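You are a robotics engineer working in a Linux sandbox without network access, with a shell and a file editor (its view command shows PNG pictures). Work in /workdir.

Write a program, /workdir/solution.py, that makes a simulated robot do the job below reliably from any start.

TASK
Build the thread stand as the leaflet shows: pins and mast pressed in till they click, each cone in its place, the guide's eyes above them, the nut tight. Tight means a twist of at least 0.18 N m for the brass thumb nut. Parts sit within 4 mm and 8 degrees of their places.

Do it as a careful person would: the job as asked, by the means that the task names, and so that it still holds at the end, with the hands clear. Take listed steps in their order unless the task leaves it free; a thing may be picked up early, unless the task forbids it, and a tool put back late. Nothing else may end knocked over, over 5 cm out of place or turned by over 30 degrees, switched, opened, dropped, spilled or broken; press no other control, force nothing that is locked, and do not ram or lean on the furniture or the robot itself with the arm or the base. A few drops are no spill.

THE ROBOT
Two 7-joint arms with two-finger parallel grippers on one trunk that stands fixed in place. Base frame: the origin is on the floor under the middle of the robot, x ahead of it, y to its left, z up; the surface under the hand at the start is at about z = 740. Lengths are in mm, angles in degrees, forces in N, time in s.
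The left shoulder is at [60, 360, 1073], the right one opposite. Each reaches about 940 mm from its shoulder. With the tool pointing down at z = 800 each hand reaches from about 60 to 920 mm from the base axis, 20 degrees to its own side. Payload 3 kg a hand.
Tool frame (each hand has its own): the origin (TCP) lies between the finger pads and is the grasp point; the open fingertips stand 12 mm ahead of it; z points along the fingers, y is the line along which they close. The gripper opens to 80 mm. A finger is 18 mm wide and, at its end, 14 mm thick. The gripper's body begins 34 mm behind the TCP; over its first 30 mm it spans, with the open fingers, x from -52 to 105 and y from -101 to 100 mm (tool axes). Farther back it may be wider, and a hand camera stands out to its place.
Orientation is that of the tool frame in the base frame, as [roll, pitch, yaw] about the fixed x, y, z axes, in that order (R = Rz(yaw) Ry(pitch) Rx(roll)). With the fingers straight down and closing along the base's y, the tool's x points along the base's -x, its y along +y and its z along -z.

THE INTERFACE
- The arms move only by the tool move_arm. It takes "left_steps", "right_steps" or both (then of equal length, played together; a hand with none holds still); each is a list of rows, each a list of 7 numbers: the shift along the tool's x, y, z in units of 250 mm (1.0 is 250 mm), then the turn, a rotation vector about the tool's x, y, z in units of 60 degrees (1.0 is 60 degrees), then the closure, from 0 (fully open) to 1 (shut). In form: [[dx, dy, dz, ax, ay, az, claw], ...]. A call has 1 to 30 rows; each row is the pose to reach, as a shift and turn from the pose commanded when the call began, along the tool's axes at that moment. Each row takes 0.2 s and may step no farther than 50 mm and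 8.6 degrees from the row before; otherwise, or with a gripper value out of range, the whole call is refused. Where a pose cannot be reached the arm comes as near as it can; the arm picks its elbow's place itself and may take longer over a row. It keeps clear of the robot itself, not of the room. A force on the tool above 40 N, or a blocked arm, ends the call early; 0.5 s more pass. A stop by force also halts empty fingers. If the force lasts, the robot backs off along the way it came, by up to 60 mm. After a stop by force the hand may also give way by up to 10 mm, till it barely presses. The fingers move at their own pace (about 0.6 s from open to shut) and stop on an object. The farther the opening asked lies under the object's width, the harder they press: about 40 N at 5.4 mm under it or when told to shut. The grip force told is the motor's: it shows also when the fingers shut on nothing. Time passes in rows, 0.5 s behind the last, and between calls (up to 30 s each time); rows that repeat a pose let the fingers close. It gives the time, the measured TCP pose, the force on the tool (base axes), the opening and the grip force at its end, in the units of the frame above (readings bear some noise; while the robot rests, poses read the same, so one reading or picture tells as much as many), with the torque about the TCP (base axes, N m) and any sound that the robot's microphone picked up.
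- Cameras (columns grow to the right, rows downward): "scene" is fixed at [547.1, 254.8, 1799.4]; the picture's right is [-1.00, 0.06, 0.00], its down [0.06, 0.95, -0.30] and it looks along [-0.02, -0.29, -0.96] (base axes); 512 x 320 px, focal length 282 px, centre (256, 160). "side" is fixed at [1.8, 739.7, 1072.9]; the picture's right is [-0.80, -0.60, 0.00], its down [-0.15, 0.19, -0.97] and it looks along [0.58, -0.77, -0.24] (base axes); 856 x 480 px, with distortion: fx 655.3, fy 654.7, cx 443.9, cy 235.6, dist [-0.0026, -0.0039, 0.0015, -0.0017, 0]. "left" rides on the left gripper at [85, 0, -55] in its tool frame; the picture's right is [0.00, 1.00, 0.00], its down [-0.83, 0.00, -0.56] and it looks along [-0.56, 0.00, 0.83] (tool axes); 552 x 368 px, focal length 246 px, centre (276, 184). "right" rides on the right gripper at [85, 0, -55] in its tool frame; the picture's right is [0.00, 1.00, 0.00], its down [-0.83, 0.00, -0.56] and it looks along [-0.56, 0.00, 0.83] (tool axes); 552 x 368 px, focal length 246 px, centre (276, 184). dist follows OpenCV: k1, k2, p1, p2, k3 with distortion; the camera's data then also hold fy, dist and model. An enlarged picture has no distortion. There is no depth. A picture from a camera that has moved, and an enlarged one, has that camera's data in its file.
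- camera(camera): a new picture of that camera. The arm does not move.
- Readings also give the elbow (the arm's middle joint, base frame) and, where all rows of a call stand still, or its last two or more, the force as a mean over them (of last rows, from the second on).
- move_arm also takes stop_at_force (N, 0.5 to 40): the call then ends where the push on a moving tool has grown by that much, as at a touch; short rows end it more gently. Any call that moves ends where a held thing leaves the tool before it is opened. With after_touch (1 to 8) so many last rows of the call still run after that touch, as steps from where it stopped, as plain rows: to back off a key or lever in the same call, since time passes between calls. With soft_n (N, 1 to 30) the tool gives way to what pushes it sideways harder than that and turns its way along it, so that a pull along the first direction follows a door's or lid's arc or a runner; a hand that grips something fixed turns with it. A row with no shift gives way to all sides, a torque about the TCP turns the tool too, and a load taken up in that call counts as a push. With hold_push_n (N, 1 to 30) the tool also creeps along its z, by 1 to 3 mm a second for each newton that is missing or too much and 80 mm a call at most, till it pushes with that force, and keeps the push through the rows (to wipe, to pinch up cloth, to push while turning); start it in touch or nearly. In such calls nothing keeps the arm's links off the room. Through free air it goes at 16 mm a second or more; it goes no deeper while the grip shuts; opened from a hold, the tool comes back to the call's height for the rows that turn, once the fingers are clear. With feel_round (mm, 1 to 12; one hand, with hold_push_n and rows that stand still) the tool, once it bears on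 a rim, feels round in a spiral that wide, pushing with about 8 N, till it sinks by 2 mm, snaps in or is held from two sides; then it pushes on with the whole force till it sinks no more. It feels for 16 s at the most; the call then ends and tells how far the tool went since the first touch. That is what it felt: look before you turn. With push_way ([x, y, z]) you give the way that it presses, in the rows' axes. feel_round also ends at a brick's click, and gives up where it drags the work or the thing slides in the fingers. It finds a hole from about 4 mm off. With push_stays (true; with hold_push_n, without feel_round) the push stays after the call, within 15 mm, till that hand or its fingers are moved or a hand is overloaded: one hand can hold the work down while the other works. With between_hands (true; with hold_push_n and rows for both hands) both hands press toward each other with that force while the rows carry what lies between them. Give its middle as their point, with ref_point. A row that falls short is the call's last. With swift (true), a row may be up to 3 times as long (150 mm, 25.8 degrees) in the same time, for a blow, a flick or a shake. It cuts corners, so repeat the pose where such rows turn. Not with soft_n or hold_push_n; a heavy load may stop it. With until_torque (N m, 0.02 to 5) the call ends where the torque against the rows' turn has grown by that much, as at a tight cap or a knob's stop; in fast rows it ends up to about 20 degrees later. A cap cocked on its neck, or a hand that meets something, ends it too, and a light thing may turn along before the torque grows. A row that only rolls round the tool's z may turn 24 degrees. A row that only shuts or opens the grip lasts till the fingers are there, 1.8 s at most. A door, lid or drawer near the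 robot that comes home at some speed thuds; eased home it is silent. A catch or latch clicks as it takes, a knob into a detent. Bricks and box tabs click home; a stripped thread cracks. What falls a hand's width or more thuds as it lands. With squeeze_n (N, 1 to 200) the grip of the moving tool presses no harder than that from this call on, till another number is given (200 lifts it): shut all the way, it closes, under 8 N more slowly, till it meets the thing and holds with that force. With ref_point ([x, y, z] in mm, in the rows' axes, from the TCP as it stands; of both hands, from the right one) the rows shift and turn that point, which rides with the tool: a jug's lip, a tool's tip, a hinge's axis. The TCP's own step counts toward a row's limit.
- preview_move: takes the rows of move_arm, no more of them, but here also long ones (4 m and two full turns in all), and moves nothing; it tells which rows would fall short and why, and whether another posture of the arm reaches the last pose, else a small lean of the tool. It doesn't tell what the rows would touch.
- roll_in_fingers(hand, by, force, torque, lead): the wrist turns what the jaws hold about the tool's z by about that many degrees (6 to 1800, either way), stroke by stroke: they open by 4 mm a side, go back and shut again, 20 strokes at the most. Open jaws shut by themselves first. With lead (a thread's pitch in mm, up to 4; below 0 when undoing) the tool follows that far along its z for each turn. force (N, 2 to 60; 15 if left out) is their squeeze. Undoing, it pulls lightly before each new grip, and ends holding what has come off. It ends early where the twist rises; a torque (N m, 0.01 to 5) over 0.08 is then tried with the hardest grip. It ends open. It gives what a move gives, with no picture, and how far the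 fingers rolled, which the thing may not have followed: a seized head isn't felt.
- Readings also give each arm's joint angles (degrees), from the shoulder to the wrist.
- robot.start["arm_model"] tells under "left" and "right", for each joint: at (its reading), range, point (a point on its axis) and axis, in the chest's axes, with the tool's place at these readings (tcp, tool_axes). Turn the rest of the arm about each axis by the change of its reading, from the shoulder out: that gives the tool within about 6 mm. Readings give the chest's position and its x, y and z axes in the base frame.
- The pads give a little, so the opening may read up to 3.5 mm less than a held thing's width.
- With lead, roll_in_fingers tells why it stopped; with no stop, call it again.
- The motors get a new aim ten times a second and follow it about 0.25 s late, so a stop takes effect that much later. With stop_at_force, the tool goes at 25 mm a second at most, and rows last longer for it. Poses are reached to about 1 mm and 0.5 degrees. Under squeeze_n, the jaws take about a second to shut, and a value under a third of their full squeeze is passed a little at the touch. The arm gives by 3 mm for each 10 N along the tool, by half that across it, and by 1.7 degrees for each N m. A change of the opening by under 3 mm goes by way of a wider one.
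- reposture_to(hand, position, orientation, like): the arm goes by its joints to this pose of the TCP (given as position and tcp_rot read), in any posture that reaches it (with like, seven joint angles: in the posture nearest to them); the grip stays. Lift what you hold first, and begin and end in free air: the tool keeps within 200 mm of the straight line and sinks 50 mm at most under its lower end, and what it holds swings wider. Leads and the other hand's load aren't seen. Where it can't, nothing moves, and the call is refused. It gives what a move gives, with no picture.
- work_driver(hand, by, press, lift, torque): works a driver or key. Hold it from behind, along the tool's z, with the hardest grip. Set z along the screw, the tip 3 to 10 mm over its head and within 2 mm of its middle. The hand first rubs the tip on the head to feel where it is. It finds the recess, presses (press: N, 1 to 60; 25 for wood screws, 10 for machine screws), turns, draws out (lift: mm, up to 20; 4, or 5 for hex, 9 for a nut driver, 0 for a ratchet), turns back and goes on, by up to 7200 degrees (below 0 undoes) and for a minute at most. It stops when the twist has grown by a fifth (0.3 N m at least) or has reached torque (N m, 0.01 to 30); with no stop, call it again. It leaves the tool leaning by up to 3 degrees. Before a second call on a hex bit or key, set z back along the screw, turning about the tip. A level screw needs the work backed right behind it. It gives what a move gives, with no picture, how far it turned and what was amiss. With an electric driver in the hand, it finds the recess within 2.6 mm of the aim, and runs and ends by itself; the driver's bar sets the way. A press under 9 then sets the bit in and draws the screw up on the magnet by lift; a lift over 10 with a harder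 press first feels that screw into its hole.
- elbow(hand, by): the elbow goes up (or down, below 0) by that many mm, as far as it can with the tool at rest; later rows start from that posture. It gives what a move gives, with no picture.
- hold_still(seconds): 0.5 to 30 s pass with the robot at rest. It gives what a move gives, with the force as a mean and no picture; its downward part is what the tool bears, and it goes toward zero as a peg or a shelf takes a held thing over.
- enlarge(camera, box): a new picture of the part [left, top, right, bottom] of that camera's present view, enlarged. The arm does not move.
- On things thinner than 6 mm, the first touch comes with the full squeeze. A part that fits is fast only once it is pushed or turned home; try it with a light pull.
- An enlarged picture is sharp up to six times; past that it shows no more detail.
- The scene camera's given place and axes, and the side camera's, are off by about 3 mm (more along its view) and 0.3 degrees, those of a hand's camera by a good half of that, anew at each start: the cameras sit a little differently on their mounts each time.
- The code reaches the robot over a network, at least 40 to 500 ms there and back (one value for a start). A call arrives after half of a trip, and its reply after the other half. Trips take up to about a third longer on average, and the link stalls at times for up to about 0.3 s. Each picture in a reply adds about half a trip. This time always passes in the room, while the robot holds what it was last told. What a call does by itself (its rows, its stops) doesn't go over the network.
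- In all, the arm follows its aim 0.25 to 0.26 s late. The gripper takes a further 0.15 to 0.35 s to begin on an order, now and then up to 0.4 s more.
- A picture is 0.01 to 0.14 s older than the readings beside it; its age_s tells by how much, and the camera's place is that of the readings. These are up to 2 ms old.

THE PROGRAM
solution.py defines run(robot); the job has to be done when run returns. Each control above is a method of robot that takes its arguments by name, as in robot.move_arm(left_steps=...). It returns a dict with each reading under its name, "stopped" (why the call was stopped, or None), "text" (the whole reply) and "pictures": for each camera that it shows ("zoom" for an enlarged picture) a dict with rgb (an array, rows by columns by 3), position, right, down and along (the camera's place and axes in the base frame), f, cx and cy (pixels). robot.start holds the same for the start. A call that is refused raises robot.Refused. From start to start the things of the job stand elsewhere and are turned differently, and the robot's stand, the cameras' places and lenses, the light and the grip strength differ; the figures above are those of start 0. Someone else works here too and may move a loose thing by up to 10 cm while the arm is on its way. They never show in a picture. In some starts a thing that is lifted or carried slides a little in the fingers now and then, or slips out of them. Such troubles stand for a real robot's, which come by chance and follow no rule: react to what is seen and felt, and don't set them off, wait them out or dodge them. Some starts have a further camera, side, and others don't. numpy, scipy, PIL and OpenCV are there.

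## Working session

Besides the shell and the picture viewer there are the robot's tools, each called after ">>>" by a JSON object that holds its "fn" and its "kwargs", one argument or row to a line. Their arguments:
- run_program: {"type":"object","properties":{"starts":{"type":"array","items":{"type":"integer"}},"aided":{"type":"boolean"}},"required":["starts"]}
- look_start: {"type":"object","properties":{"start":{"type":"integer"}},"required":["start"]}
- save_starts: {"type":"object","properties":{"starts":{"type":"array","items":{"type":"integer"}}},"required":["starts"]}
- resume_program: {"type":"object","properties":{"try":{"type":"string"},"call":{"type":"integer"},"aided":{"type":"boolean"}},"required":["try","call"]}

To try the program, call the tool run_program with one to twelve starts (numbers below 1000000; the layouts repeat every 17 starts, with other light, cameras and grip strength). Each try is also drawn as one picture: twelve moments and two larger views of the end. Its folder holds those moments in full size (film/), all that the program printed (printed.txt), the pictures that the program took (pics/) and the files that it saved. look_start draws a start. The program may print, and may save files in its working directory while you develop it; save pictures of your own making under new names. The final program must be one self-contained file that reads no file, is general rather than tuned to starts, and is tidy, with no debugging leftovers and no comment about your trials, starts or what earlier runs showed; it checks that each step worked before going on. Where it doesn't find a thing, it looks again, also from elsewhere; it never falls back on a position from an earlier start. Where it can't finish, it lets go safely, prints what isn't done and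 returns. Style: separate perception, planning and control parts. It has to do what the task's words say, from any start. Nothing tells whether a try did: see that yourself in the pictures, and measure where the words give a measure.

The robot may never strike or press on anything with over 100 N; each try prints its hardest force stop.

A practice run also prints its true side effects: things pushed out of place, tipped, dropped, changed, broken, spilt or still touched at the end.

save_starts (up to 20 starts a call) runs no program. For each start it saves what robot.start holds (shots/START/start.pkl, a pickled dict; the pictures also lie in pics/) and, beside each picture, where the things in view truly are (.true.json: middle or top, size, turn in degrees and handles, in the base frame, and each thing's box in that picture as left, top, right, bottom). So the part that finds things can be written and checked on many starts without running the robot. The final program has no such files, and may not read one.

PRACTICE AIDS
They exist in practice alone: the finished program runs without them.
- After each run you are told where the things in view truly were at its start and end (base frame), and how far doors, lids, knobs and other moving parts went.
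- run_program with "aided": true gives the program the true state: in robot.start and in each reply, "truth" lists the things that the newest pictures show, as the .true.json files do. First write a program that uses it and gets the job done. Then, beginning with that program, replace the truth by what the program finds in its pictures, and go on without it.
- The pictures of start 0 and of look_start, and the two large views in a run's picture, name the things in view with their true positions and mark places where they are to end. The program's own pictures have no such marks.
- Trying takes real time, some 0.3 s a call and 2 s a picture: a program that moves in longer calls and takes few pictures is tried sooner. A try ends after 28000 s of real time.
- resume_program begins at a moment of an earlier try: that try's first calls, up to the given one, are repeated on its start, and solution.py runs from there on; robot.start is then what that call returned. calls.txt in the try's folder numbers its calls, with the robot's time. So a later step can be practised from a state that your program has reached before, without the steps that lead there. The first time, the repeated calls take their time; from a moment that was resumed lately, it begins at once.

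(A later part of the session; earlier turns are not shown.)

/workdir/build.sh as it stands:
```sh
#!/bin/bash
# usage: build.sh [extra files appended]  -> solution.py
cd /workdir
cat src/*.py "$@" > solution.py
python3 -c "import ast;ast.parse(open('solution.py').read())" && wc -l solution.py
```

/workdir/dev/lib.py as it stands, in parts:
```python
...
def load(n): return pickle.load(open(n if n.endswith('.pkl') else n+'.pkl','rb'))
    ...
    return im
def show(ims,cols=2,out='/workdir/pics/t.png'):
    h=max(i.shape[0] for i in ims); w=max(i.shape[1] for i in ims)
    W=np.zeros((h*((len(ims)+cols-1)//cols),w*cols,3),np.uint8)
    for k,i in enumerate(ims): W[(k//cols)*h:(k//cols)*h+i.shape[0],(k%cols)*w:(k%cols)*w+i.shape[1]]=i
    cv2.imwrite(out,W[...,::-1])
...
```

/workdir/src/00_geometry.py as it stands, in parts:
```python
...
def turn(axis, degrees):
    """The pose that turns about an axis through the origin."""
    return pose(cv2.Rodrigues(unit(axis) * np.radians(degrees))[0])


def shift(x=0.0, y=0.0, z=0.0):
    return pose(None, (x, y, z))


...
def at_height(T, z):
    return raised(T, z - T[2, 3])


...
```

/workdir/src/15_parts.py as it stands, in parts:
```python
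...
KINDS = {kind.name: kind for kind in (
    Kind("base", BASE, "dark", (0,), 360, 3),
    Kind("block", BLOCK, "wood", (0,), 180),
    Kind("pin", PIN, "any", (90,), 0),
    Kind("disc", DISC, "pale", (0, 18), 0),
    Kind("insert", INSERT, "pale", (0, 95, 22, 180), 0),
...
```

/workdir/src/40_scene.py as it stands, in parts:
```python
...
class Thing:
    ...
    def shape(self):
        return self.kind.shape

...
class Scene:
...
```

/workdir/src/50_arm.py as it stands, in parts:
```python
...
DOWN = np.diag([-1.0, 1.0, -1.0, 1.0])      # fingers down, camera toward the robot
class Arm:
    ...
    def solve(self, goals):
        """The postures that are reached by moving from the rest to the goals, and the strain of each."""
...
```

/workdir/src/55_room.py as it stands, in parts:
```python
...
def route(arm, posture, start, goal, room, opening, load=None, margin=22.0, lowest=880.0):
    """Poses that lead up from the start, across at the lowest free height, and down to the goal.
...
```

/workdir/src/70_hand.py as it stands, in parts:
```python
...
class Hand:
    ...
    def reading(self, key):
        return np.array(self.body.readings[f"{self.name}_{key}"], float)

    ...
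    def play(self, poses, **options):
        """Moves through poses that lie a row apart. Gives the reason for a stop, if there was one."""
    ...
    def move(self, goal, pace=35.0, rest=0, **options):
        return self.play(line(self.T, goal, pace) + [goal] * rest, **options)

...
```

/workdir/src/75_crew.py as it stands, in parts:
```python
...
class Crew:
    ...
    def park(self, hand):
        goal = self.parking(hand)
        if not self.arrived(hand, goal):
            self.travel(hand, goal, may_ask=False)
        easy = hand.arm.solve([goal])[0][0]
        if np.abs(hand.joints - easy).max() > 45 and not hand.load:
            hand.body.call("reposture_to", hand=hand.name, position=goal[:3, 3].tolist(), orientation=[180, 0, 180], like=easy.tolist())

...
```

>>> {"fn": "run_program", "kwargs": {
  "starts": [0,3,6,10],
  "aided": true
}}

```text
start 0: the program ran to its end; ended at 1830 s after 795 calls; force stops 0; side effects: none; picture: runs/017_start0/film.png
truly, at the start (base frame, mm): thread stand base middle [573.0, -50.0, 771.0], turned -90.0 degrees; grey cone disc middle [386.0, 294.0, 753.0], turned -179.0 degrees; white cone insert middle [573.0, -229.0, 768.0], turned 165.0 degrees; red thread cone middle [362.0, -257.0, 800.0], turned -15.0 degrees; grey cone disc middle [578.0, 150.0, 753.0], turned 165.0 degrees; white cone insert middle [390.0, -473.0, 759.0], turned -90.0 degrees; yellow thread cone middle [760.0, 20.0, 788.0], turned -153.0 degrees; grey cone disc middle [497.0, 358.0, 744.0], turned 72.0 degrees; white cone insert middle [346.0, -358.0, 768.0], turned 33.0 degrees; blue thread cone middle [622.0, -364.0, 800.0], turned 178.0 degrees; thread guide middle [413.0, -115.0, 754.0], turned -90.0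 degrees; steel spool pin middle [648.0, 260.0, 804.0], turned -90.0 degrees; steel spool pin middle [648.0, 220.0, 804.0], turned -90.0 degrees; steel spool pin middle [648.0, 180.0, 804.0], turned -90.0 degrees; square mast middle [378.0, 144.0, 769.0], turned 115.0 degrees; brass thumb nut middle [321.0, -122.0, 752.0], turned 124.0 degrees
truly, at the end (base frame, mm): thread stand base middle [573.0, -50.0, 771.0], turned -90.0 degrees; grey cone disc middle [552.0, 31.0, 783.0], turned 150.0 degrees; white cone insert middle [552.0, 30.0, 806.0], turned 151.0 degrees; red thread cone middle [552.0, 29.0, 838.0], turned 0.0 degrees; grey cone disc middle [551.0, -129.0, 783.0], turned 131.0 degrees; white cone insert middle [552.0, -129.0, 806.0], turned -77.0 degrees; yellow thread cone middle [549.0, -50.0, 838.0], turned -165.0 degrees; grey cone disc middle [551.0, -49.0, 783.0], turned 163.0 degrees; white cone insert middle [550.0, -49.0, 806.0], turned -120.0 degrees; blue thread cone middle [552.0, -129.0, 838.0], turned -138.0 degrees; thread guide middle [414.0, -114.0, 754.0], turned -90.0 degrees; steel spool pin middle [551.0, -130.0, 817.0], turned -148.0 degrees; steel spool pin middle [550.0, -49.0, 817.0], turned 163.0 degrees; steel spool pin middle [552.0, 30.0, 817.0], turned -33.0 degrees; square mast middle [615.0, -50.0, 908.0], turned 91.0 degrees; brass thumb nut middle [321.0, -122.0, 752.0], turned 124.0 degrees
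the disc does not go in; trying again
the disc is not where it was; trying again
the yellow cone is not where it was; trying again
the base is not where it was; trying again
the base is not where it was; trying again
the base is not where it was; trying again
the base is not where it was; trying again
the base is not where it was; trying again
the base is not where it was; trying again
the base is not where it was; trying again
Giving up: the base is not where it was
Not done: guide, nut

start 3: the program ran to its end; ended at 1596 s after 721 calls; force stops 0; side effects: none; picture: runs/017_start3/film.png
truly, at the start (base frame, mm): thread stand base middle [549.0, 121.0, 771.0], turned 89.0 degrees; grey cone disc middle [442.0, 548.0, 744.0], turned 11.0 degrees; white cone insert middle [615.0, -246.0, 768.0], turned -180.0 degrees; red thread cone middle [548.0, -124.0, 800.0], turned -118.0 degrees; grey cone disc middle [526.0, 300.0, 753.0], turned -12.0 degrees; white cone insert middle [396.0, -206.0, 768.0], turned -134.0 degrees; yellow thread cone middle [381.0, -77.0, 800.0], turned 91.0 degrees; grey cone disc middle [550.0, 425.0, 753.0], turned -133.0 degrees; white cone insert middle [659.0, -93.0, 768.0], turned -19.0 degrees; blue thread cone middle [683.0, 51.0, 800.0], turned 171.0 degrees; thread guide middle [399.0, 78.0, 754.0], turned -93.0 degrees; steel spool pin middle [648.0, 410.0, 804.0], turned -90.0 degrees; steel spool pin middle [648.0, 370.0, 804.0], turned -90.0 degrees; steel spool pin middle [648.0, 330.0, 804.0], turned -90.0 degrees; square mast middle [378.0, 294.0, 769.0], turned 110.0 degrees; brass thumb nut middle [419.0, -289.0, 747.0], turned -66.0 degrees
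truly, at the end (base frame, mm): thread stand base middle [549.0, 121.0, 771.0], turned 89.0 degrees; grey cone disc middle [572.0, 202.0, 783.0], turned 9.0 degrees; white cone insert middle [573.0, 201.0, 806.0], turned 169.0 degrees; red thread cone middle [570.0, 41.0, 838.0], turned -89.0 degrees; grey cone disc middle [570.0, 41.0, 783.0], turned 59.0 degrees; white cone insert middle [572.0, 121.0, 806.0], turned 74.0 degrees; yellow thread cone middle [572.0, 121.0, 838.0], turned 105.0 degrees; grey cone disc middle [571.0, 121.0, 783.0], turned 103.0 degrees; white cone insert middle [570.0, 41.0, 806.0], turned -29.0 degrees; blue thread cone middle [572.0, 202.0, 838.0], turned -69.0 degrees; thread guide middle [403.0, 83.0, 754.0], turned -91.0 degrees; steel spool pin middle [573.0, 202.0, 817.0], turned -150.0 degrees; steel spool pin middle [572.0, 122.0, 817.0], turned 159.0 degrees; steel spool pin middle [570.0, 41.0, 818.0], turned 164.0 degrees; square mast middle [507.0, 122.0, 908.0], turned 90.0 degrees; brass thumb nut middle [419.0, -289.0, 747.0], turned -66.0 degrees
the right hand did not get through (stopped in row 6 (right hand): the arm was blocked; the commanded pose is now the measured one); trying again
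the right hand did not get through (stopped in row 4 (right hand): the arm was blocked; the commanded pose is now the measured one); trying again
the right hand did not get through (stopped in row 4 (right hand): the arm was blocked; the commanded pose is now the measured one); trying again
the right hand did not get through (stopped in row 4 (right hand): the arm was blocked; the commanded pose is now the measured one); trying again
the right hand did not get through (stopped in row 4 (right hand): the arm was blocked; the commanded pose is now the measured one); trying again
the right hand did not get through (stopped in row 4 (right hand): the arm was blocked; the commanded pose is now the measured one); trying again
the right hand did not get through (stopped in row 4 (right hand): the arm was blocked; the commanded pose is now the measured one); trying again
the right hand did not get through (stopped in row 4 (right hand): the arm was blocked; the commanded pose is now the measured one); trying again
the insert is not where it was; trying again
the base is not where it was; trying again
the base is not where it was; trying again
the base is not where it was; trying again
the base is not where it was; trying again
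the base is not where it was; trying again
the base is not where it was; trying again
the base is not where it was; trying again
Giving up: the base is not where it was
Not done: guide, nut

start 6: the program ran to its end; ended at 1004 s after 484 calls; force stops 0; side effects: none; picture: runs/017_start6/film.png
truly, at the start (base frame, mm): thread stand base middle [612.0, 77.0, 771.0], turned 106.0 degrees; grey cone disc middle [597.0, 489.0, 744.0], turned 127.0 degrees; white cone insert middle [523.0, -121.0, 768.0], turned -45.0 degrees; red thread cone middle [335.0, -237.0, 800.0], turned 176.0 degrees; grey cone disc middle [727.0, 357.0, 744.0], turned 0.0 degrees; white cone insert middle [527.0, -332.0, 759.0], turned -75.0 degrees; yellow thread cone middle [638.0, -110.0, 800.0], turned -90.0 degrees; grey cone disc middle [762.0, 464.0, 744.0], turned 75.0 degrees; white cone insert middle [440.0, -136.0, 768.0], turned -74.0 degrees; blue thread cone middle [662.0, -212.0, 800.0], turned -54.0 degrees; thread guide middle [412.0, 35.0, 754.0], turned -90.0 degrees; steel spool pin middle [648.0, 410.0, 804.0], turned -90.0 degrees; steel spool pin middle [648.0, 370.0, 804.0], turned -90.0 degrees; steel spool pin middle [648.0, 330.0, 804.0], turned -90.0 degrees; square mast middle [378.0, 294.0, 769.0], turned 125.0 degrees; brass thumb nut middle [332.0, -61.0, 756.0], turned 111.0 degrees
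truly, at the end (base frame, mm): thread stand base middle [612.0, 77.0, 771.0], turned 107.0 degrees; grey cone disc middle [632.0, 84.0, 783.0], turned -155.0 degrees; white cone insert middle [656.0, 8.0, 806.0], turned -10.0 degrees; red thread cone middle [655.0, 7.0, 838.0], turned 72.0 degrees; grey cone disc middle [655.0, 7.0, 783.0], turned -118.0 degrees; white cone insert middle [609.0, 160.0, 806.0], turned 107.0 degrees; yellow thread cone middle [632.0, 84.0, 838.0], turned -58.0 degrees; grey cone disc middle [610.0, 160.0, 783.0], turned -103.0 degrees; white cone insert middle [633.0, 84.0, 806.0], turned -162.0 degrees; blue thread cone middle [609.0, 161.0, 838.0], turned -52.0 degrees; thread guide middle [413.0, 35.0, 754.0], turned -90.0 degrees; steel spool pin middle [609.0, 161.0, 818.0], turned -149.0 degrees; steel spool pin middle [633.0, 84.0, 817.0], turned 167.0 degrees; steel spool pin middle [656.0, 8.0, 817.0], turned -179.0 degrees; square mast middle [571.0, 65.0, 908.0], turned 107.0 degrees; brass thumb nut middle [332.0, -61.0, 756.0], turned 111.0 degrees
the base is not where it was; trying again
Giving up: the right hand did not get through (stopped in row 17 (right hand): the arm was blocked; the commanded pose is now the measured one)
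the right hand did not get through (stopped in row 2 (right hand): the arm was blocked; the commanded pose is now the measured one)
Not done: guide, nut

start 10: the program ran to its end; ended at 539 s after 269 calls; force stops 0; side effects: none; picture: runs/017_start10/film.png
truly, at the start (base frame, mm): thread stand base middle [673.0, 100.0, 771.0], turned -90.0 degrees; grey cone disc middle [822.0, 386.0, 749.0], turned -51.0 degrees; white cone insert middle [544.0, -122.0, 768.0], turned -105.0 degrees; red thread cone middle [640.0, -108.0, 800.0], turned -100.0 degrees; grey cone disc middle [793.0, 44.0, 753.0], turned -136.0 degrees; white cone insert middle [817.0, -101.0, 763.0], turned 148.0 degrees; yellow thread cone middle [506.0, -286.0, 791.0], turned -71.0 degrees; grey cone disc middle [485.0, 462.0, 752.0], turned -158.0 degrees; white cone insert middle [834.0, -193.0, 759.0], turned -84.0 degrees; blue thread cone middle [733.0, -76.0, 800.0], turned 91.0 degrees; thread guide middle [514.0, 45.0, 754.0], turned 87.0 degrees; steel spool pin middle [748.0, 410.0, 804.0], turned -90.0 degrees; steel spool pin middle [748.0, 370.0, 804.0], turned -90.0 degrees; steel spool pin middle [748.0, 330.0, 804.0], turned -90.0 degrees; square mast middle [478.0, 294.0, 769.0], turned 120.0 degrees; brass thumb nut middle [422.0, -52.0, 752.0], turned -88.0 degrees
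truly, at the end (base frame, mm): thread stand base middle [673.0, 100.0, 771.0], turned -90.0 degrees; grey cone disc middle [651.0, 180.0, 783.0], turned 89.0 degrees; white cone insert middle [544.0, -122.0, 768.0], turned -105.0 degrees; red thread cone middle [640.0, -108.0, 800.0], turned -100.0 degrees; grey cone disc middle [793.0, 44.0, 753.0], turned -136.0 degrees; white cone insert middle [817.0, -101.0, 763.0], turned 148.0 degrees; yellow thread cone middle [506.0, -286.0, 791.0], turned -71.0 degrees; grey cone disc middle [650.0, 100.0, 783.0], turned 83.0 degrees; white cone insert middle [834.0, -193.0, 759.0], turned -84.0 degrees; blue thread cone middle [733.0, -76.0, 800.0], turned 91.0 degrees; thread guide middle [514.0, 45.0, 754.0], turned 87.0 degrees; steel spool pin middle [651.0, 19.0, 817.0], turned -149.0 degrees; steel spool pin middle [650.0, 99.0, 818.0], turned 162.0 degrees; steel spool pin middle [651.0, 181.0, 817.0], turned -180.0 degrees; square mast middle [478.0, 293.0, 769.0], turned 75.0 degrees; brass thumb nut middle [422.0, -52.0, 752.0], turned -88.0 degrees
the disc is not where it was; trying again
the disc is not where it was; trying again
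the disc is not where it was; trying again
the disc is not where it was; trying again
the disc is not where it was; trying again
the disc is not where it was; trying again
the disc is not where it was; trying again
the disc is not where it was; trying again
the disc is not where it was; trying again
the disc is not where it was; trying again
the disc is not where it was; trying again
Giving up: the disc is not where it was
Not done: right disc, left insert, middle insert, right insert, red cone, yellow cone, blue cone, mast, guide, nut
```

```bash
cd /workdir; cat /tmp/o2.txt | cut -c1-250; grep -v "^  c\|FOUND" runs/017_start0/log.txt | cut -c1-175 | sed 's/refit_//; s/  */ /g' | head -64
```

```text
== layout 4
  PRINT The thread stand is built.
   t 743 calls 409 pics 123
== layout 5
 blue cone: None  0s cpu4
  PRINT the blue cone is not where it was; trying again
   t 565 calls 321 pics 98
== layout 6
  PRINT The thread stand is built.
   t 759 calls 424 pics 126
== layout 7
  PRINT The thread stand is built.
   t 730 calls 410 pics 123
== layout 8
 guide: None  0s cpu0
  PRINT the guide is not where it was; trying again
   t 630 calls 354 pics 109
== layout 9
   strain 2.1 left [598.84  -0.2  885.79]
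   strain 2.1 left [598.79  -0.19 874.29]
 right insert: None  0s cpu2
  PRINT the insert is not where it was; trying again
   t 511 calls 269 pics 77
== layout 10
 right disc: None  0s cpu1
  PRINT the disc is not where it was; trying again
   t 346 calls 183 pics 56
== layout 11
  PRINT The thread stand is built.
   t 752 calls 414 pics 123
== layout 12
  PRINT The thread stand is built.
   t 769 calls 429 pics 126
== layout 13
  PRINT The thread stand is built.
   t 735 calls 408 pics 123
== layout 14
 blue cone: None  0s cpu5
  PRINT the blue cone is not where it was; trying again
   t 577 calls 321 pics 98
== layout 15
  PRINT The thread stand is built.
   t 795 calls 430 pics 126
== layout 16
 right insert: None  0s cpu1
  PRINT the insert is not where it was; trying again
   t 423 calls 234 pics 74
STEP left pin call 43 cpu 106
PLAN pin [647.32 180.59 804.01] direct left cost 0.15 pitch 0 h 82 slide 0 out [0. 0. 0.] pick y 15 place y 75 0s
f002_loose_pin r 0.52 seen 0.72 at [647.59 180.67 753.94] d [ 0.2 0.1 -0.07] [-0.1 0.28 -0.02] tilt 0.1 ERR [-0.5 0.7 -0.1] tilt 0
f003_held_pin r 0.63 seen 0.55 at [552.07 29. 795.09] d [ 0.8 -0.14 -0.05] [-0.32 -0.66 -0.03] tilt 0.4 ERR [-0.2 0.2 0.1] tilt 0
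f004_loose_base r 0.51 seen 0.62 at [572.55 -49.29 748.7 ] d [-0.49 -0.01 -0.13] [-0.05 -0.14 -0.46] tilt 0.1 ERR [-0.5 0.7 -1. ] tilt 0
f005_held_pin r 0.62 seen 0.56 at [550.14 30.85 788.05] d [ 0.72 -0.08 0.96] [0.28 0.97 0.01] tilt 0.7 ERR [ 0.7 -0.2 0. ] tilt 0
f006_loose_base r 0.53 seen 0.59 at [572.58 -49.32 748.71] d [ 0.02 -0.04 0.01] [ 0.04 -0.05 -0.15] tilt 0.1 ERR [-0.5 0.7 -1. ] tilt 0
f007_on_post_pin r 0.67 seen 0.84 at [551.5 30.03 766.68] d [ 0.05 -0.62 0.09] [-0.24 -0.38 -0. ] tilt 0.6 ERR [ 1.1 0.3 -0.3] tilt 1
PRINT left pin: done
STEP middle pin call 73 cpu 108
PLAN pin [647.24 220.59 804.06] direct left cost 0.17 pitch 0 h 82 slide 0 out [0. 0. 0.] pick y 150 place y 45 0s
f008_loose_pin r 0.47 seen 0.72 at [647.38 220.13 754. ] d [-0.06 -0.64 -0.06] [0.14 0.15 0.11] tilt 0.3 ERR [-0.8 -0.1 -0. ] tilt 0
f009_held_pin r 0.60 seen 0.54 at [549.89 -51.23 794.27] d [ 0.44 -0.67 0.95] [-1.09 -1.08 0.04] tilt 1.6 ERR [-0.1 -0.2 1.3] tilt 0
f010_loose_base r 0.46 seen 0.57 at [573.26 -49.28 748.52] d [ 0.68 0.03 -0.19] [0.04 0.02 0.01] tilt 0.1 ERR [ 0.2 0.7 -1.2] tilt 0
f011_held_pin r 0.61 seen 0.57 at [552.32 -49.13 787.76] d [ 0.54 -1.05 0.52] [ 0.28 0.37 -0.02] tilt 0.2 ERR [ 0.4 -1.3 1.8] tilt 1
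f012_loose_base r 0.49 seen 0.55 at [573.24 -49.36 748.54] d [-0.01 -0.09 0.01] [ 0.01 0.05 -0.08] tilt 0.1 ERR [ 0.2 0.6 -1.2] tilt 0
f013_on_post_pin r 0.64 seen 0.84 at [551.96 -50.85 766.69] d [ 1.16 -1.58 0.17] [-0.11 0.48 -0. ] tilt 0.4 ERR [ 1.3 -0.7 -0.3] tilt 0
PRINT middle pin: done
STEP right pin call 103 cpu 111
PLAN pin [647.17 260.59 804.12] direct left cost 0.04 pitch 0 h 82 slide 0 out [0. 0. 0.] pick y 105 place y 45 0s
f014_loose_pin r 0.50 seen 0.72 at [647.76 260.78 754.04] d [ 0.28 0.1 -0.07] [0.03 0.03 0.02] tilt 0.4 ERR [-0.5 0.7 0. ] tilt 0
f015_held_pin r 0.54 seen 0.53 at [ 553.5 -130.93 795.24] d [ 0.45 -0.75 0.97] [-1.12 -1.21 0.06] tilt 1.7 ERR [ 0.3 -0. 1.2] tilt 0
f016_loose_base r 0.45 seen 0.42 at [573.44 -49.08 748.4 ] d [ 0.25 0.29 -0.13] [-0.01 0.13 0. ] tilt 0.1 ERR [ 0.5 0.9 -1.3] tilt 0
f017_held_pin r 0.53 seen 0.57 at [ 550.87 -128.32 787.34] d [ 0.44 -0.54 0.23] [0.63 0.67 0. ] tilt 1.0 ERR [ 0.5 -1. 1.3] tilt 2
f018_loose_base r 0.52 seen 0.40 at [573.4 -49.08 748.35] d [-0.01 0.01 -0.06] [-0.03 0.09 -0.02] tilt 0.1 ERR [ 0.5 0.9 -1.4] tilt 0
f019_on_post_pin r 0.65 seen 0.86 at [ 552.18 -130.5 767.35] d [ 0.91 -1.02 0.88] [-0.69 -0.61 0. ] tilt 0.9 ERR [ 0.8 -0.9 -0.7] tilt 1
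PRINT right pin: done
STEP left disc call 131 cpu 115
PLAN disc [577.32 150.48 752.97] direct right cost 1.32 pitch 40 h 16 slide 0 out [0. 0. 0.] pick y -120 place y -166 7s
f020_loose_disc r 0.72 seen 1.00 at [578.33 150.74 748.81] d [ 0.85 0.27 -0.16] [ 0.01 0.01 -0. ] tilt 0.1 ERR [ 0.5 0.7 -0.2] tilt 0
f021_held_disc r 0.68 seen 0.68 at [553.42 77.02 892.1 ] d [0.49 0.73 0.18] [ 0.25 -0.74 0.35] tilt 0.8 ERR [ 0.4 -0.1 0.1] tilt 0
f022_loose_base r 0.39 seen 0.26 at [572.99 -50.28 748.08] d [-0.6 -1.19 -0.27] [-0.02 -0.51 0.07] tilt 0.4 ERR [-0.1 -0.3 -1.7] tilt 0
f023_post_pin r 0.48 seen 0.74 at [551.6 31.07 766.32] d [-1.9 -2.43 -0.08] [ 2.72 -1.55 0.11] tilt 3.0 ERR [-0.6 -1.3 -0.7] tilt 0
f024_held_disc r 0.62 seen 0.77 at [549.69 26.98 874.53] d [0.12 0.06 0.25] [ 0.08 -0.1 0.08] tilt 0.2 ERR [ 0.7 0.8 -0.5] tilt 1
f025_loose_base r 0.40 seen 0.21 at [572.96 -50.69 747.87] d [-0.67 -1.56 -0.48] [-0.14 -0.63 0.18] tilt 0.5 ERR [-0.2 -0.6 -1.9] tilt 0
f026_post_pin r 0.63 seen 0.31 at [550.9 31.24 766.02] d [-0.11 0.72 -0.27] [-0.63 0.68 -0.04] tilt 2.2 ERR [-0.7 -0.5 -1. ] tilt 0
f027_held_disc r 0.64 seen 0.67 at [549.29 71.89 892.28] d [0.23 0.15 0.15] [-0.01 0.01 0.16] tilt 0.5 ERR [ 0.4 0.7 -0.7] tilt 1
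f028_loose_base r 0.39 seen 0.27 at [573.04 -50. 748.1 ] d [-0.5 -0.92 -0.25] [-0.01 -0.36 0.07] tilt 0.2 ERR [-0. 0. -1.6] tilt 0
f029_post_pin r 0.40 seen 0.73 at [550.74 31.36 765.93] d [-0.07 -0. -0.09] [0.13 0.1 0. ] tilt 2.3 ERR [-0.8 -0.5 -1.1] tilt 0
f030_held_disc r 0.68 seen 0.75 at [548.84 27.13 875.68] d [-0.25 -0.45 -0.3 ] [ 0.01 -0.01 -0.2 ] tilt 0.4 ERR [ 0.9 -0. -0.3] tilt 1
f031_loose_base r 0.40 seen 0.20 at [572.92 -50.45 747.92] d [-0.69 -1.33 -0.43] [-0.12 -0.56 0.23] tilt 0.5 ERR [-0.2 -0.4 -1.8] tilt 0
f032_post_pin r 0.62 seen 0.31 at [550.75 31.34 766. ] d [-0.02 -0.19 0.07] [ 0.2 -0.03 0. ] tilt 2.5 ERR [-0.8 -0.7 -1. ] tilt 0
f033_held_disc r 0.67 seen 0.65 at [546.8 73.58 891.32] d [0.13 0.43 0.32] [0. 0.11 0.17] tilt 0.2 ERR [ 0.9 0.4 -0.7] tilt 1
f034_loose_base r 0.40 seen 0.29 at [572.99 -49.61 748.16] d [-0.54 -0.52 -0.19] [-0.03 -0.33 0.14] tilt 0.2 ERR [-0.1 0.4 -1.6] tilt 0
f035_post_pin r 0.42 seen 0.73 at [550.65 31.29 765.84] d [ 0.01 -0.53 -0.19] [0.55 0.12 0.01] tilt 3.0 ERR [-0.8 -1.3 -1.2] tilt 0
f036_held_disc r 0.64 seen 0.76 at [549.3 25.61 874.89] d [-0.26 0.17 -0.34] [ 0.07 0.13 -0.11] tilt 0.3 ERR [ 0.4 0.5 -0.1] tilt 1
f037_loose_base r 0.40 seen 0.21 at [572.92 -50.5 748.02] d [-0.68 -1.41 -0.33] [-0.04 -0.52 0.26] tilt 0.4 ERR [-0.2 -0.5 -1.7] tilt 0
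f038_post_pin r 0.63 seen 0.31 at [550.63 31.29 765.87] d [0. 0.06 0.04] [-0.06 0.03 0. ] tilt 2.9 ERR [-0.8 -1.2 -1.2] tilt 0
PRINT the disc does not go in; trying again
STEP middle disc call 201 cpu 134
PLAN disc [577.53 150.46 752.89] direct right cost 2.02 pitch 40 h 16 slide 6 out [0. 0. 0.] pick y -120 place y 89 12s
f040_loose_disc r 0.00 seen 1.00 at [576.51 151.3 748.88] d [-1.18 0.84 -0.01] [-0. -0.01 -0. ] tilt 0.0 ERR [ 19.6 -51.8 -0.1] tilt 0
PRINT the disc is not where it was; trying again
STEP right disc call 215 cpu 148
PLAN disc [556.07 203.31 752.81] direct left cost 1.01 pitch 40 h 16 slide 0 out [0. 0. 0.] pick y -45 place y -76 4s
f042_loose_disc r 0.73 seen 1.00 at [556.63 203.41 749.05] d [0.41 0.09 0.24] [-0.04 0.04 -0. ] tilt 0.0 ERR [-0.3 0.5 0.1] tilt 0
f043_held_disc r 0.67 seen 0.79 at [ 506.37 -128.99 891.72] d [-0.58 -0.07 -0.51] [0.08 0.64 0.01] tilt 1.1 ERR [-0.4 0.1 -0.3] tilt 0
f044_loose_base r 0.48 seen 0.26 at [572.49 -49.24 748.32] d [-0.89 -0.12 -0.03] [-0.12 0.05 0.59] tilt 0.3 ERR [-0.4 0.8 -1.4] tilt 0
f045_post_pin r 0.55 seen 0.74 at [ 550.73 -129.16 767.01] d [ 0.54 -0.26 0.55] [-0.04 0.64 0.02] tilt 0.8 ERR [ 0.4 -0.1 -1. ] tilt 0
f046_held_disc r 0.65 seen 0.76 at [ 551.86 -129.23 876.13] d [0.15 0.32 0.27] [0.11 0.36 0.12] tilt 0.6 ERR [0. 0.8 0.1] tilt 1
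f047_loose_base r 0.45 seen 0.16 at [572.24 -49.23 748.1 ] d [-1.18 -0.17 -0.24] [ 0.06 -0.04 0.2 ] tilt 0.1 ERR [-0.7 0.8 -1.6] tilt 0
f048_post_pin r 0.54 seen 0.31 at [ 550.79 -129.09 767.25] d [ 0.53 -0.27 0.22] [ 0.39 0.54 -0.01] tilt 1.4 ERR [ 0.9 -0.4 -0.8] tilt 0
f049_on_post_disc r 0.73 seen 0.88 at [ 550.33 -128.58 778.14] d [-0.68 0.55 -0.33] [ 0.24 0.47 -0.01] tilt 0.6 ERR [-0.5 0.4 -0.9] tilt 0
PRINT right disc: done
```

```bash
cd /workdir; export OMP_NUM_THREADS=1; cat > dev/fv.py <<'E'
"""fv.py RUN n n n .. [-s scale] : stack the fit pictures"""
import sys,glob,cv2,numpy as np
a=sys.argv[1:]; sc=1
if '-s' in a: i=a.index('-s'); sc=float(a[i+1]); del a[i:i+2]
run=a[0]; ims=[]
for n in a[1:]:
    r=run
    if ':' in n: r,n=n.split(':')
    im=cv2.imread(glob.glob(f'/workdir/runs/{r}/fits/f{int(n):03d}_*.jpg')[0])
    for k in range(im.shape[1]//552):
        t=im[:,k*552:(k+1)*552].copy(); cv2.putText(t,n,(5,20),0,.7,(0,0,255),2); ims.append(cv2.resize(t,None,fx=sc,fy=sc,interpolation=cv2.INTER_AREA))
cols=min(len(ims),2 if sc>.8 else 3 if sc>.6 else 4)
while len(ims)%cols: ims.append(0*ims[0])
cv2.imwrite('/workdir/pics/t.png',np.vstack([np.hstack(ims[i:i+cols]) for i in range(0,len(ims),cols)]))
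E
python3 dev/fv.py 017_start0 23 45
```

```text
(no output)
```

View /workdir/pics/t.png

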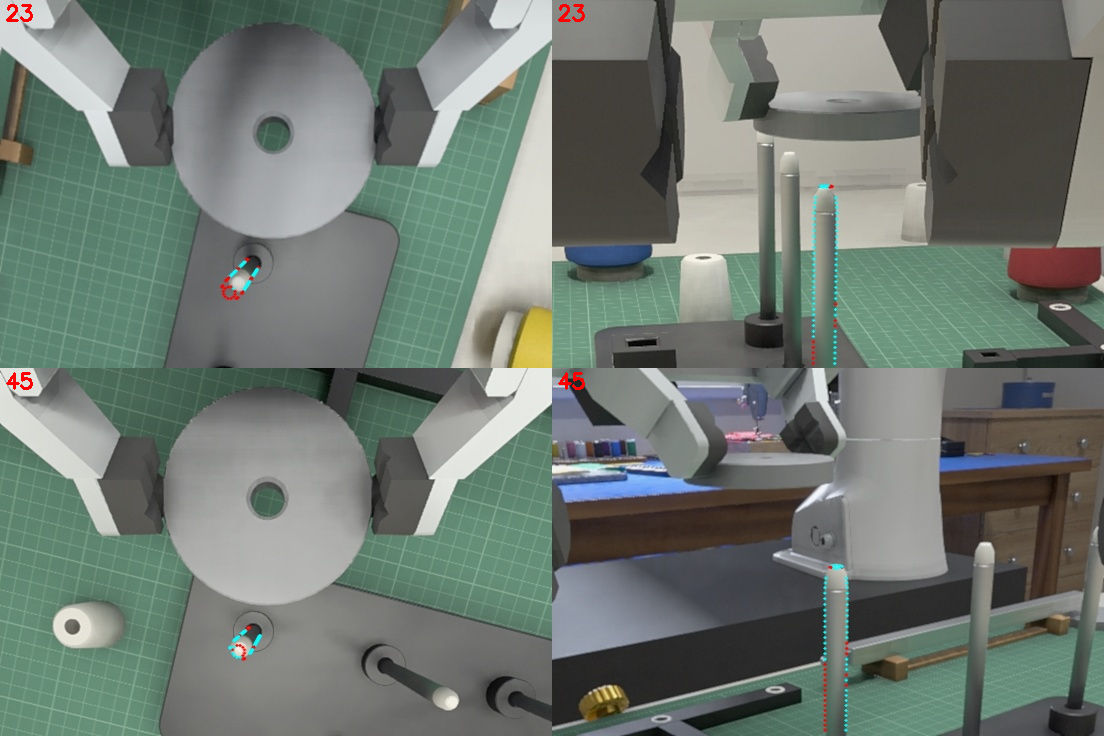

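```bash
cd /workdir; grep -n "blocked" runs/017_start3/log.txt | head -3 | cut -c1-150; n=$(grep -n "blocked" runs/017_start3/log.txt | head -1 | cut -d: -f1); sed -n "$((n-6)),$((n+5))p" runs/017_start3/log.txt | cut -c1-200;  n=$(grep -n "blocked" runs/017_start6/log.txt | head -1 | cut -d: -f1); sed -n "$((n-22)),$((n+3))p" runs/017_start6/log.txt | cut -c1-170
```

```text
322:  c293 t573 r move 6  [615.2, -245.8, 866.5] F [-0.3, -0.2, -0.2] op 41.7 stopped in row 6 (right hand): the arm was blocked; the commanded pose i
323:PRINT the right hand did not get through (stopped in row 6 (right hand): the arm was blocked; the commanded pose is now the measured one); trying 
328:  c296 t588 r move 4  [616.1, -245.3, 863.9] F [0.4, -0.4, 0.2] op 41.7 stopped in row 4 (right hand): the arm was blocked; the commanded pose is 
  c289 t555 r move 9 {'stop_at_force': 12} [569.3, 121.5, 903.2] F [0.6, -1.0, 0.3] op 39.7  
f062_on_post_insert r 0.67 seen 0.82 at [572.4  122.02 787.05] d [0.98 1.15 0.23] [ 0.35 -0.92 -0.01] tilt 0.4 ERR [0.3 0.9 0. ] tilt 0
PRINT middle insert: done
STEP right insert call 291 cpu 189
PLAN insert [ 615.41 -245.17  768.02] direct right cost 1.13 pitch -20 h 30 slide 18 out [0. 0. 0.] pick y 180 place y 149 11s
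  c292 t571 r move 20  [609.9, -226.9, 916.7] F [-0.2, -0.8, 1.3] op 41.7  
  c293 t573 r move 6  [615.2, -245.8, 866.5] F [-0.3, -0.2, -0.2] op 41.7 stopped in row 6 (right hand): the arm was blocked; the commanded pose is now the measured one the right forearm leant on some
PRINT the right hand did not get through (stopped in row 6 (right hand): the arm was blocked; the commanded pose is now the measured one); trying again
  c294 t575 r move 5 {'stop_at_force': 15} [615.1, -246.1, 906.4] F [-0.6, -0.1, 0.4] op 41.7  stops so far: 1
  c295 t576 r move 1  [615.1, -246.0, 906.3] F [0.5, 0.7, 0.7] op 41.7  stops so far: 1
STEP right insert call 295 cpu 200
PLAN insert [ 615.41 -245.17  768.02] direct right cost 1.13 pitch -20 h 30 slide 18 out [0. 0. 0.] pick y 180 place y 149 11s
  c459 t940 r move 2  [403.5, 35.6, 761.4] F [0.7, 0.5, 1.0] op 28.6  
  c460 t942 r move 2  [403.2, 34.9, 763.1] F [0.2, 0.8, 0.2] op 28.6  
  c461 t943 r move 1  [403.2, 34.9, 763.1] F [0.5, -0.5, 0.7] op 13.4  
  c462 t944 r move 3 {'stop_at_force': 12} [403.3, 35.4, 778.9] F [1.1, 0.0, -0.5] op 13.4  
  c463 t945 r move 3  [402.7, 34.0, 818.7] F [0.4, 1.0, -0.4] op 13.4  
  c464 t952 r move 20  [517.9, 77.0, 1083.3] F [-0.2, -0.6, -0.6] op 13.4  
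  c465 t955 r move 12  [609.5, 74.2, 1096.0] F [-0.4, 0.1, 0.4] op 13.4  
  c467 t960 l move 17  [538.5, 252.1, 1091.8] F [0.8, 0.5, 0.7] op 66.9  
f104_held_guide r 0.77 seen 0.86 at [ 572.     63.63 1081.9 ] d [ 0.64  0.59 -0.01] [ 0.12 -0.16  0.15] tilt 0.4 ERR [ 0.2  0.3 -0. ] tilt 0
f105_loose_base r 0.37 seen 0.11 at [611.62  78.5  749.25] d [-0.25  0.83 -0.08] [-0.09 -0.01 -0.56] tilt 0.3 ERR [-0.4  1.4 -0.5] tilt 0
f106_post_mast r 0.14 seen 0.72 at [571.54  65.67 766.84] d [ 0.03  1.11 -0.34] [-0.42  0.03 -0.52] tilt 0.1 ERR [0.4 0.7 0.1] tilt 0
PRINT the base is not where it was; trying again
  c469 t963 r move 5 {'stop_at_force': 15} [609.8, 74.4, 1135.4] F [-0.3, 0.3, -0.7] op 13.4  
  c470 t969 r move 20  [392.8, 37.2, 997.8] F [0.3, 0.5, -0.5] op 13.4  
  c471 t972 r move 9  [403.0, 34.4, 817.8] F [0.2, 0.3, -0.6] op 13.4  
  c472 t975 r move 14 {'stop_at_force': 4} [404.0, 35.4, 764.8] F [-0.1, -0.3, 0.1] op 13.4  
  c473 t977 r move 1  [404.1, 35.3, 765.0] F [0.8, 0.3, -0.7] op 24.9  
  c474 t979 r move 5 {'stop_at_force': 12} [404.2, 37.6, 811.2] F [0.2, 1.2, 0.1] op 24.9  
  c475 t981 r move 1  [404.5, 37.3, 811.1] F [-0.2, -0.7, 0.4] op 28.0  
  c476 t983 l move 9  [590.1, 139.5, 1076.9] F [-0.4, 0.2, 0.2] op 66.9  
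  c478 t988 l move 17  [611.6, 78.1, 1028.5] F [0.2, 0.0, 0.2] op 66.9  
  c480 t993 l move 17  [590.8, 14.0, 1076.7] F [0.0, -0.7, -0.5] op 66.9  
  c482 t998 r move 20  [389.4, -190.5, 1003.7] F [-0.3, 0.0, 0.5] op 28.0 stopped in row 17 (right hand): the arm was blocked; the commanded pose is now the measured one 
PRINT Giving up: the right hand did not get through (stopped in row 17 (right hand): the arm was blocked; the commanded pose is now the measured one)
  c483 t1002 l move 14  [378.2, 535.7, 1117.4] F [0.2, 0.7, 0.8] op 66.9  the right forearm leant on something, up to 19 N | stops so far: 1
  c484 t1004 r move 13  [387.5, -194.4, 1004.5] F [0.1, -0.5, -0.4] op 28.0 stopped in row 2 (right hand): the arm was blocked; the commanded pose is now the measured one
```

```bash
cd /workdir; sed -n 322p runs/017_start3/log.txt | cut -c150-400; grep "c482" runs/017_start6/log.txt | cut -c150-400; sed -n '292,294p' runs/017_start3/calls.txt | cut -c1-300; ls runs/017_start3 runs/017_start3/film | tr '\n' ' '; grep -c leant runs/017_start*/log.txt; ls runs/017_start6/film; python3 dev/fv.py 017_start6 106
```

```text
ow the measured one the right forearm leant on something, up to 19 N | stops so far: 1
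now the measured one the right forearm leant on something, up to 16 N | stops so far: 1
292 571.1 s move_arm
293 572.7 s move_arm
294 575.0 s move_arm
runs/017_start3: calls.txt film film.png fits log.txt pics printed.txt solution.py state0042.pkl state0073.pkl state0104.pkl state0133.pkl state0166.pkl state0202.pkl state0231.pkl state0261.pkl state0291.pkl state0295.pkl state0298.pkl state0301.pkl state0304.pkl state0307.pkl state0310.pkl state0314.pkl state0317.pkl state0328.pkl state0355.pkl state0381.pkl state0407.pkl state0435.pkl state0470.pkl state0511.pkl state0547.pkl state0584.pkl state0623.pkl state0661.pkl state0698.pkl stock001.pkl stock064.pkl stock110.pkl stock115.pkl stock120.pkl stock125.pkl stock130.pkl stock135.pkl  runs/017_start3/film: 00_0s.png 01_41s.png 02_111s.png 03_172s.png 04_244s.png 05_343s.png 06_504s.png 07_722s.png 08_947s.png 09_1170s.png 10_1375s.png 11_1596s.png runs/017_start0/log.txt:3
runs/017_start10/log.txt:0
runs/017_start3/log.txt:15
runs/017_start6/log.txt:3
00_0s.png
01_28s.png
02_67s.png
03_126s.png
04_179s.png
05_223s.png
06_307s.png
07_404s.png
08_579s.png
09_718s.png
10_939s.png
11_1004s.png
```

View /workdir/runs/017_start6/film.png

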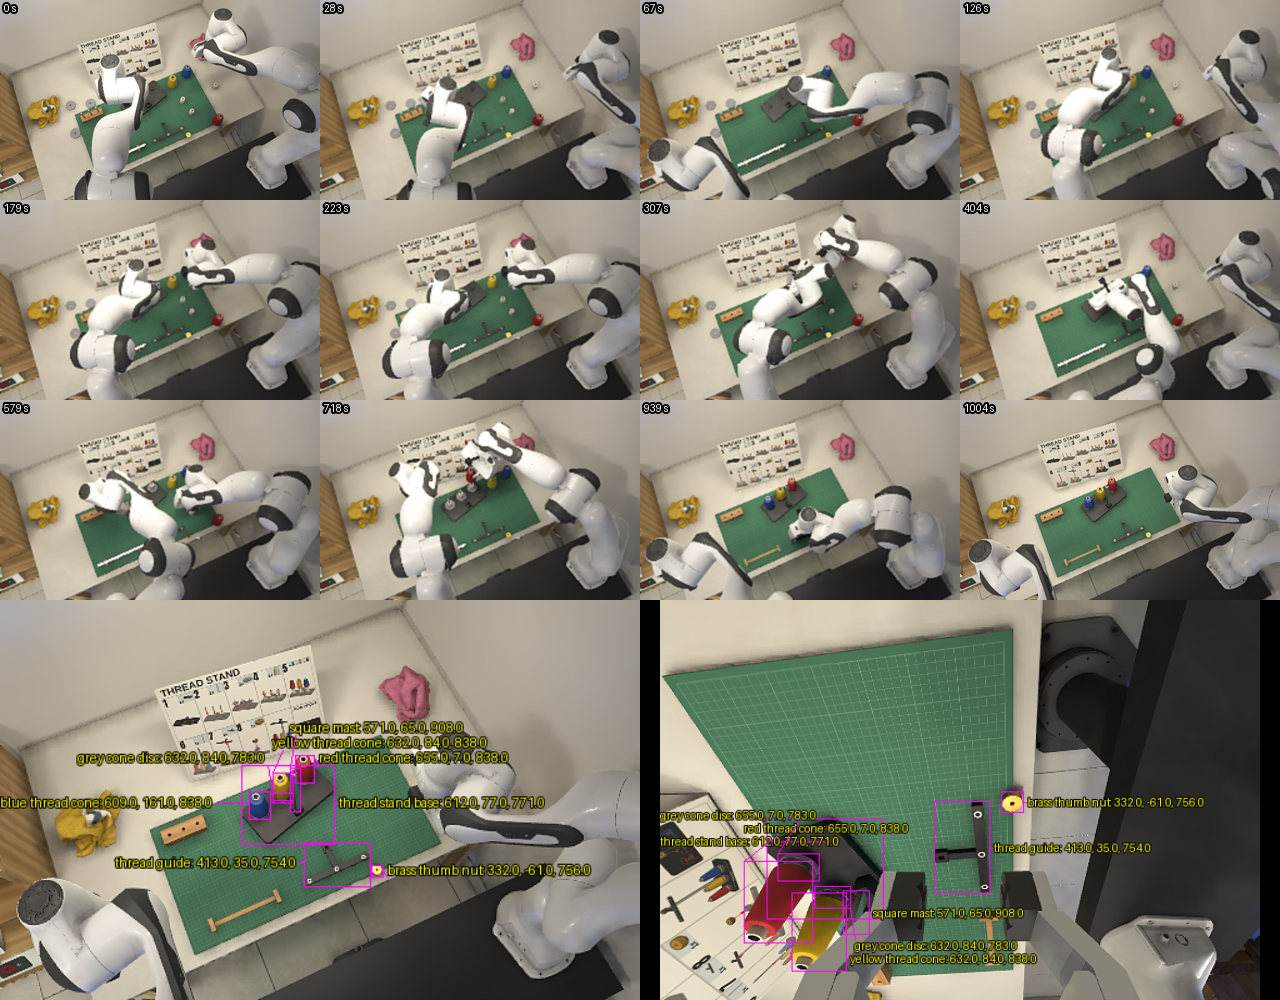

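```bash
cd /workdir; cat > dev/x_elbow.py <<'E'
import pickle
def run(robot):
    crew=Crew(robot); mat,things,cl=pickle.load(open('/workdir/data/scene0.pkl','rb')); sc=crew.scene=Scene(mat)
    sc.things=[Thing(KINDS[n],T) for n,T in things]; sc.clutter=cl
    rng=np.random.default_rng(1); D=[]; hand=crew.hands[0]
    for h in crew.hands: h.move(at_height(h.T,1080))
    crew.park(crew.hands[1])
    def rec(kind,poses,r): D.append(dict(kind=kind,poses=poses,q=hand.joints,elbow=hand.reading('elbow'),T=hand.T,text=r)); pickle.dump(D,open('moves.pkl','wb'))
    rec('start',[],'')
    n=0
    while n<22:
        goal=shift(rng.uniform(380,700),rng.uniform(-100,400),rng.uniform(960,1050))@turn(Z,rng.uniform(0,360))@turn(Y,rng.uniform(0,55))@turn(Z,rng.uniform(0,360))@DOWN
        if hand.arm.solve([goal])[1][0]>.8: continue
        clear,poses=crew.route(hand,goal)
        if clear<20: continue
        n+=1; k=4 if n<12 else 20
        for i in range(0,len(poses),k):
            hand.play(poses[i:i+k]); rec('move',poses[i:i+k],crew.body.readings['text'])
        if n%4==0:
            hand.play([hand.T]*10); rec('rest',[hand.T]*10,crew.body.readings['text'])
        if n in (9,15,19,22):
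            r=robot.elbow(hand=hand.name,by=200); crew.body.readings.update(r); rec('elbow',[],r['text'])
E
./build.sh dev/x_elbow.py
```

```text
2258 solution.py
```

>>> {"fn": "run_program", "kwargs": {
  "starts": [0],
  "aided": true
}}

```text
start 0: the program ran to its end; ended at 162 s after 83 calls; force stops 0; side effects: none; picture: runs/018_start0/film.png
truly, at the start (base frame, mm): thread stand base middle [573.0, -50.0, 771.0], turned -90.0 degrees; grey cone disc middle [386.0, 294.0, 753.0], turned -179.0 degrees; white cone insert middle [573.0, -229.0, 768.0], turned 165.0 degrees; red thread cone middle [362.0, -257.0, 800.0], turned -15.0 degrees; grey cone disc middle [578.0, 150.0, 753.0], turned 165.0 degrees; white cone insert middle [390.0, -473.0, 759.0], turned -90.0 degrees; yellow thread cone middle [760.0, 20.0, 788.0], turned -153.0 degrees; grey cone disc middle [497.0, 358.0, 744.0], turned 72.0 degrees; white cone insert middle [346.0, -358.0, 768.0], turned 33.0 degrees; blue thread cone middle [622.0, -364.0, 800.0], turned 178.0 degrees; thread guide middle [413.0, -115.0, 754.0], turned -90.0 degrees; steel spool pin middle [648.0, 260.0, 804.0], turned -90.0 degrees; steel spool pin middle [648.0, 220.0, 804.0], turned -90.0 degrees; steel spool pin middle [648.0, 180.0, 804.0], turned -90.0 degrees; square mast middle [378.0, 144.0, 769.0], turned 115.0 degrees; brass thumb nut middle [321.0, -122.0, 752.0], turned 124.0 degrees
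truly, at the end (base frame, mm): thread stand base middle [573.0, -50.0, 771.0], turned -90.0 degrees; grey cone disc middle [386.0, 294.0, 753.0], turned -179.0 degrees; white cone insert middle [573.0, -229.0, 768.0], turned 165.0 degrees; red thread cone middle [362.0, -257.0, 800.0], turned -15.0 degrees; grey cone disc middle [578.0, 150.0, 753.0], turned 165.0 degrees; white cone insert middle [390.0, -473.0, 759.0], turned -90.0 degrees; yellow thread cone middle [760.0, 20.0, 788.0], turned -153.0 degrees; grey cone disc middle [497.0, 358.0, 744.0], turned 72.0 degrees; white cone insert middle [346.0, -358.0, 768.0], turned 33.0 degrees; blue thread cone middle [622.0, -364.0, 800.0], turned 178.0 degrees; thread guide middle [413.0, -115.0, 754.0], turned -90.0 degrees; steel spool pin middle [648.0, 260.0, 804.0], turned -90.0 degrees; steel spool pin middle [648.0, 220.0, 804.0], turned -90.0 degrees; steel spool pin middle [648.0, 180.0, 804.0], turned -90.0 degrees; square mast middle [378.0, 144.0, 769.0], turned 115.0 degrees; brass thumb nut middle [321.0, -122.0, 752.0], turned 124.0 degrees
```

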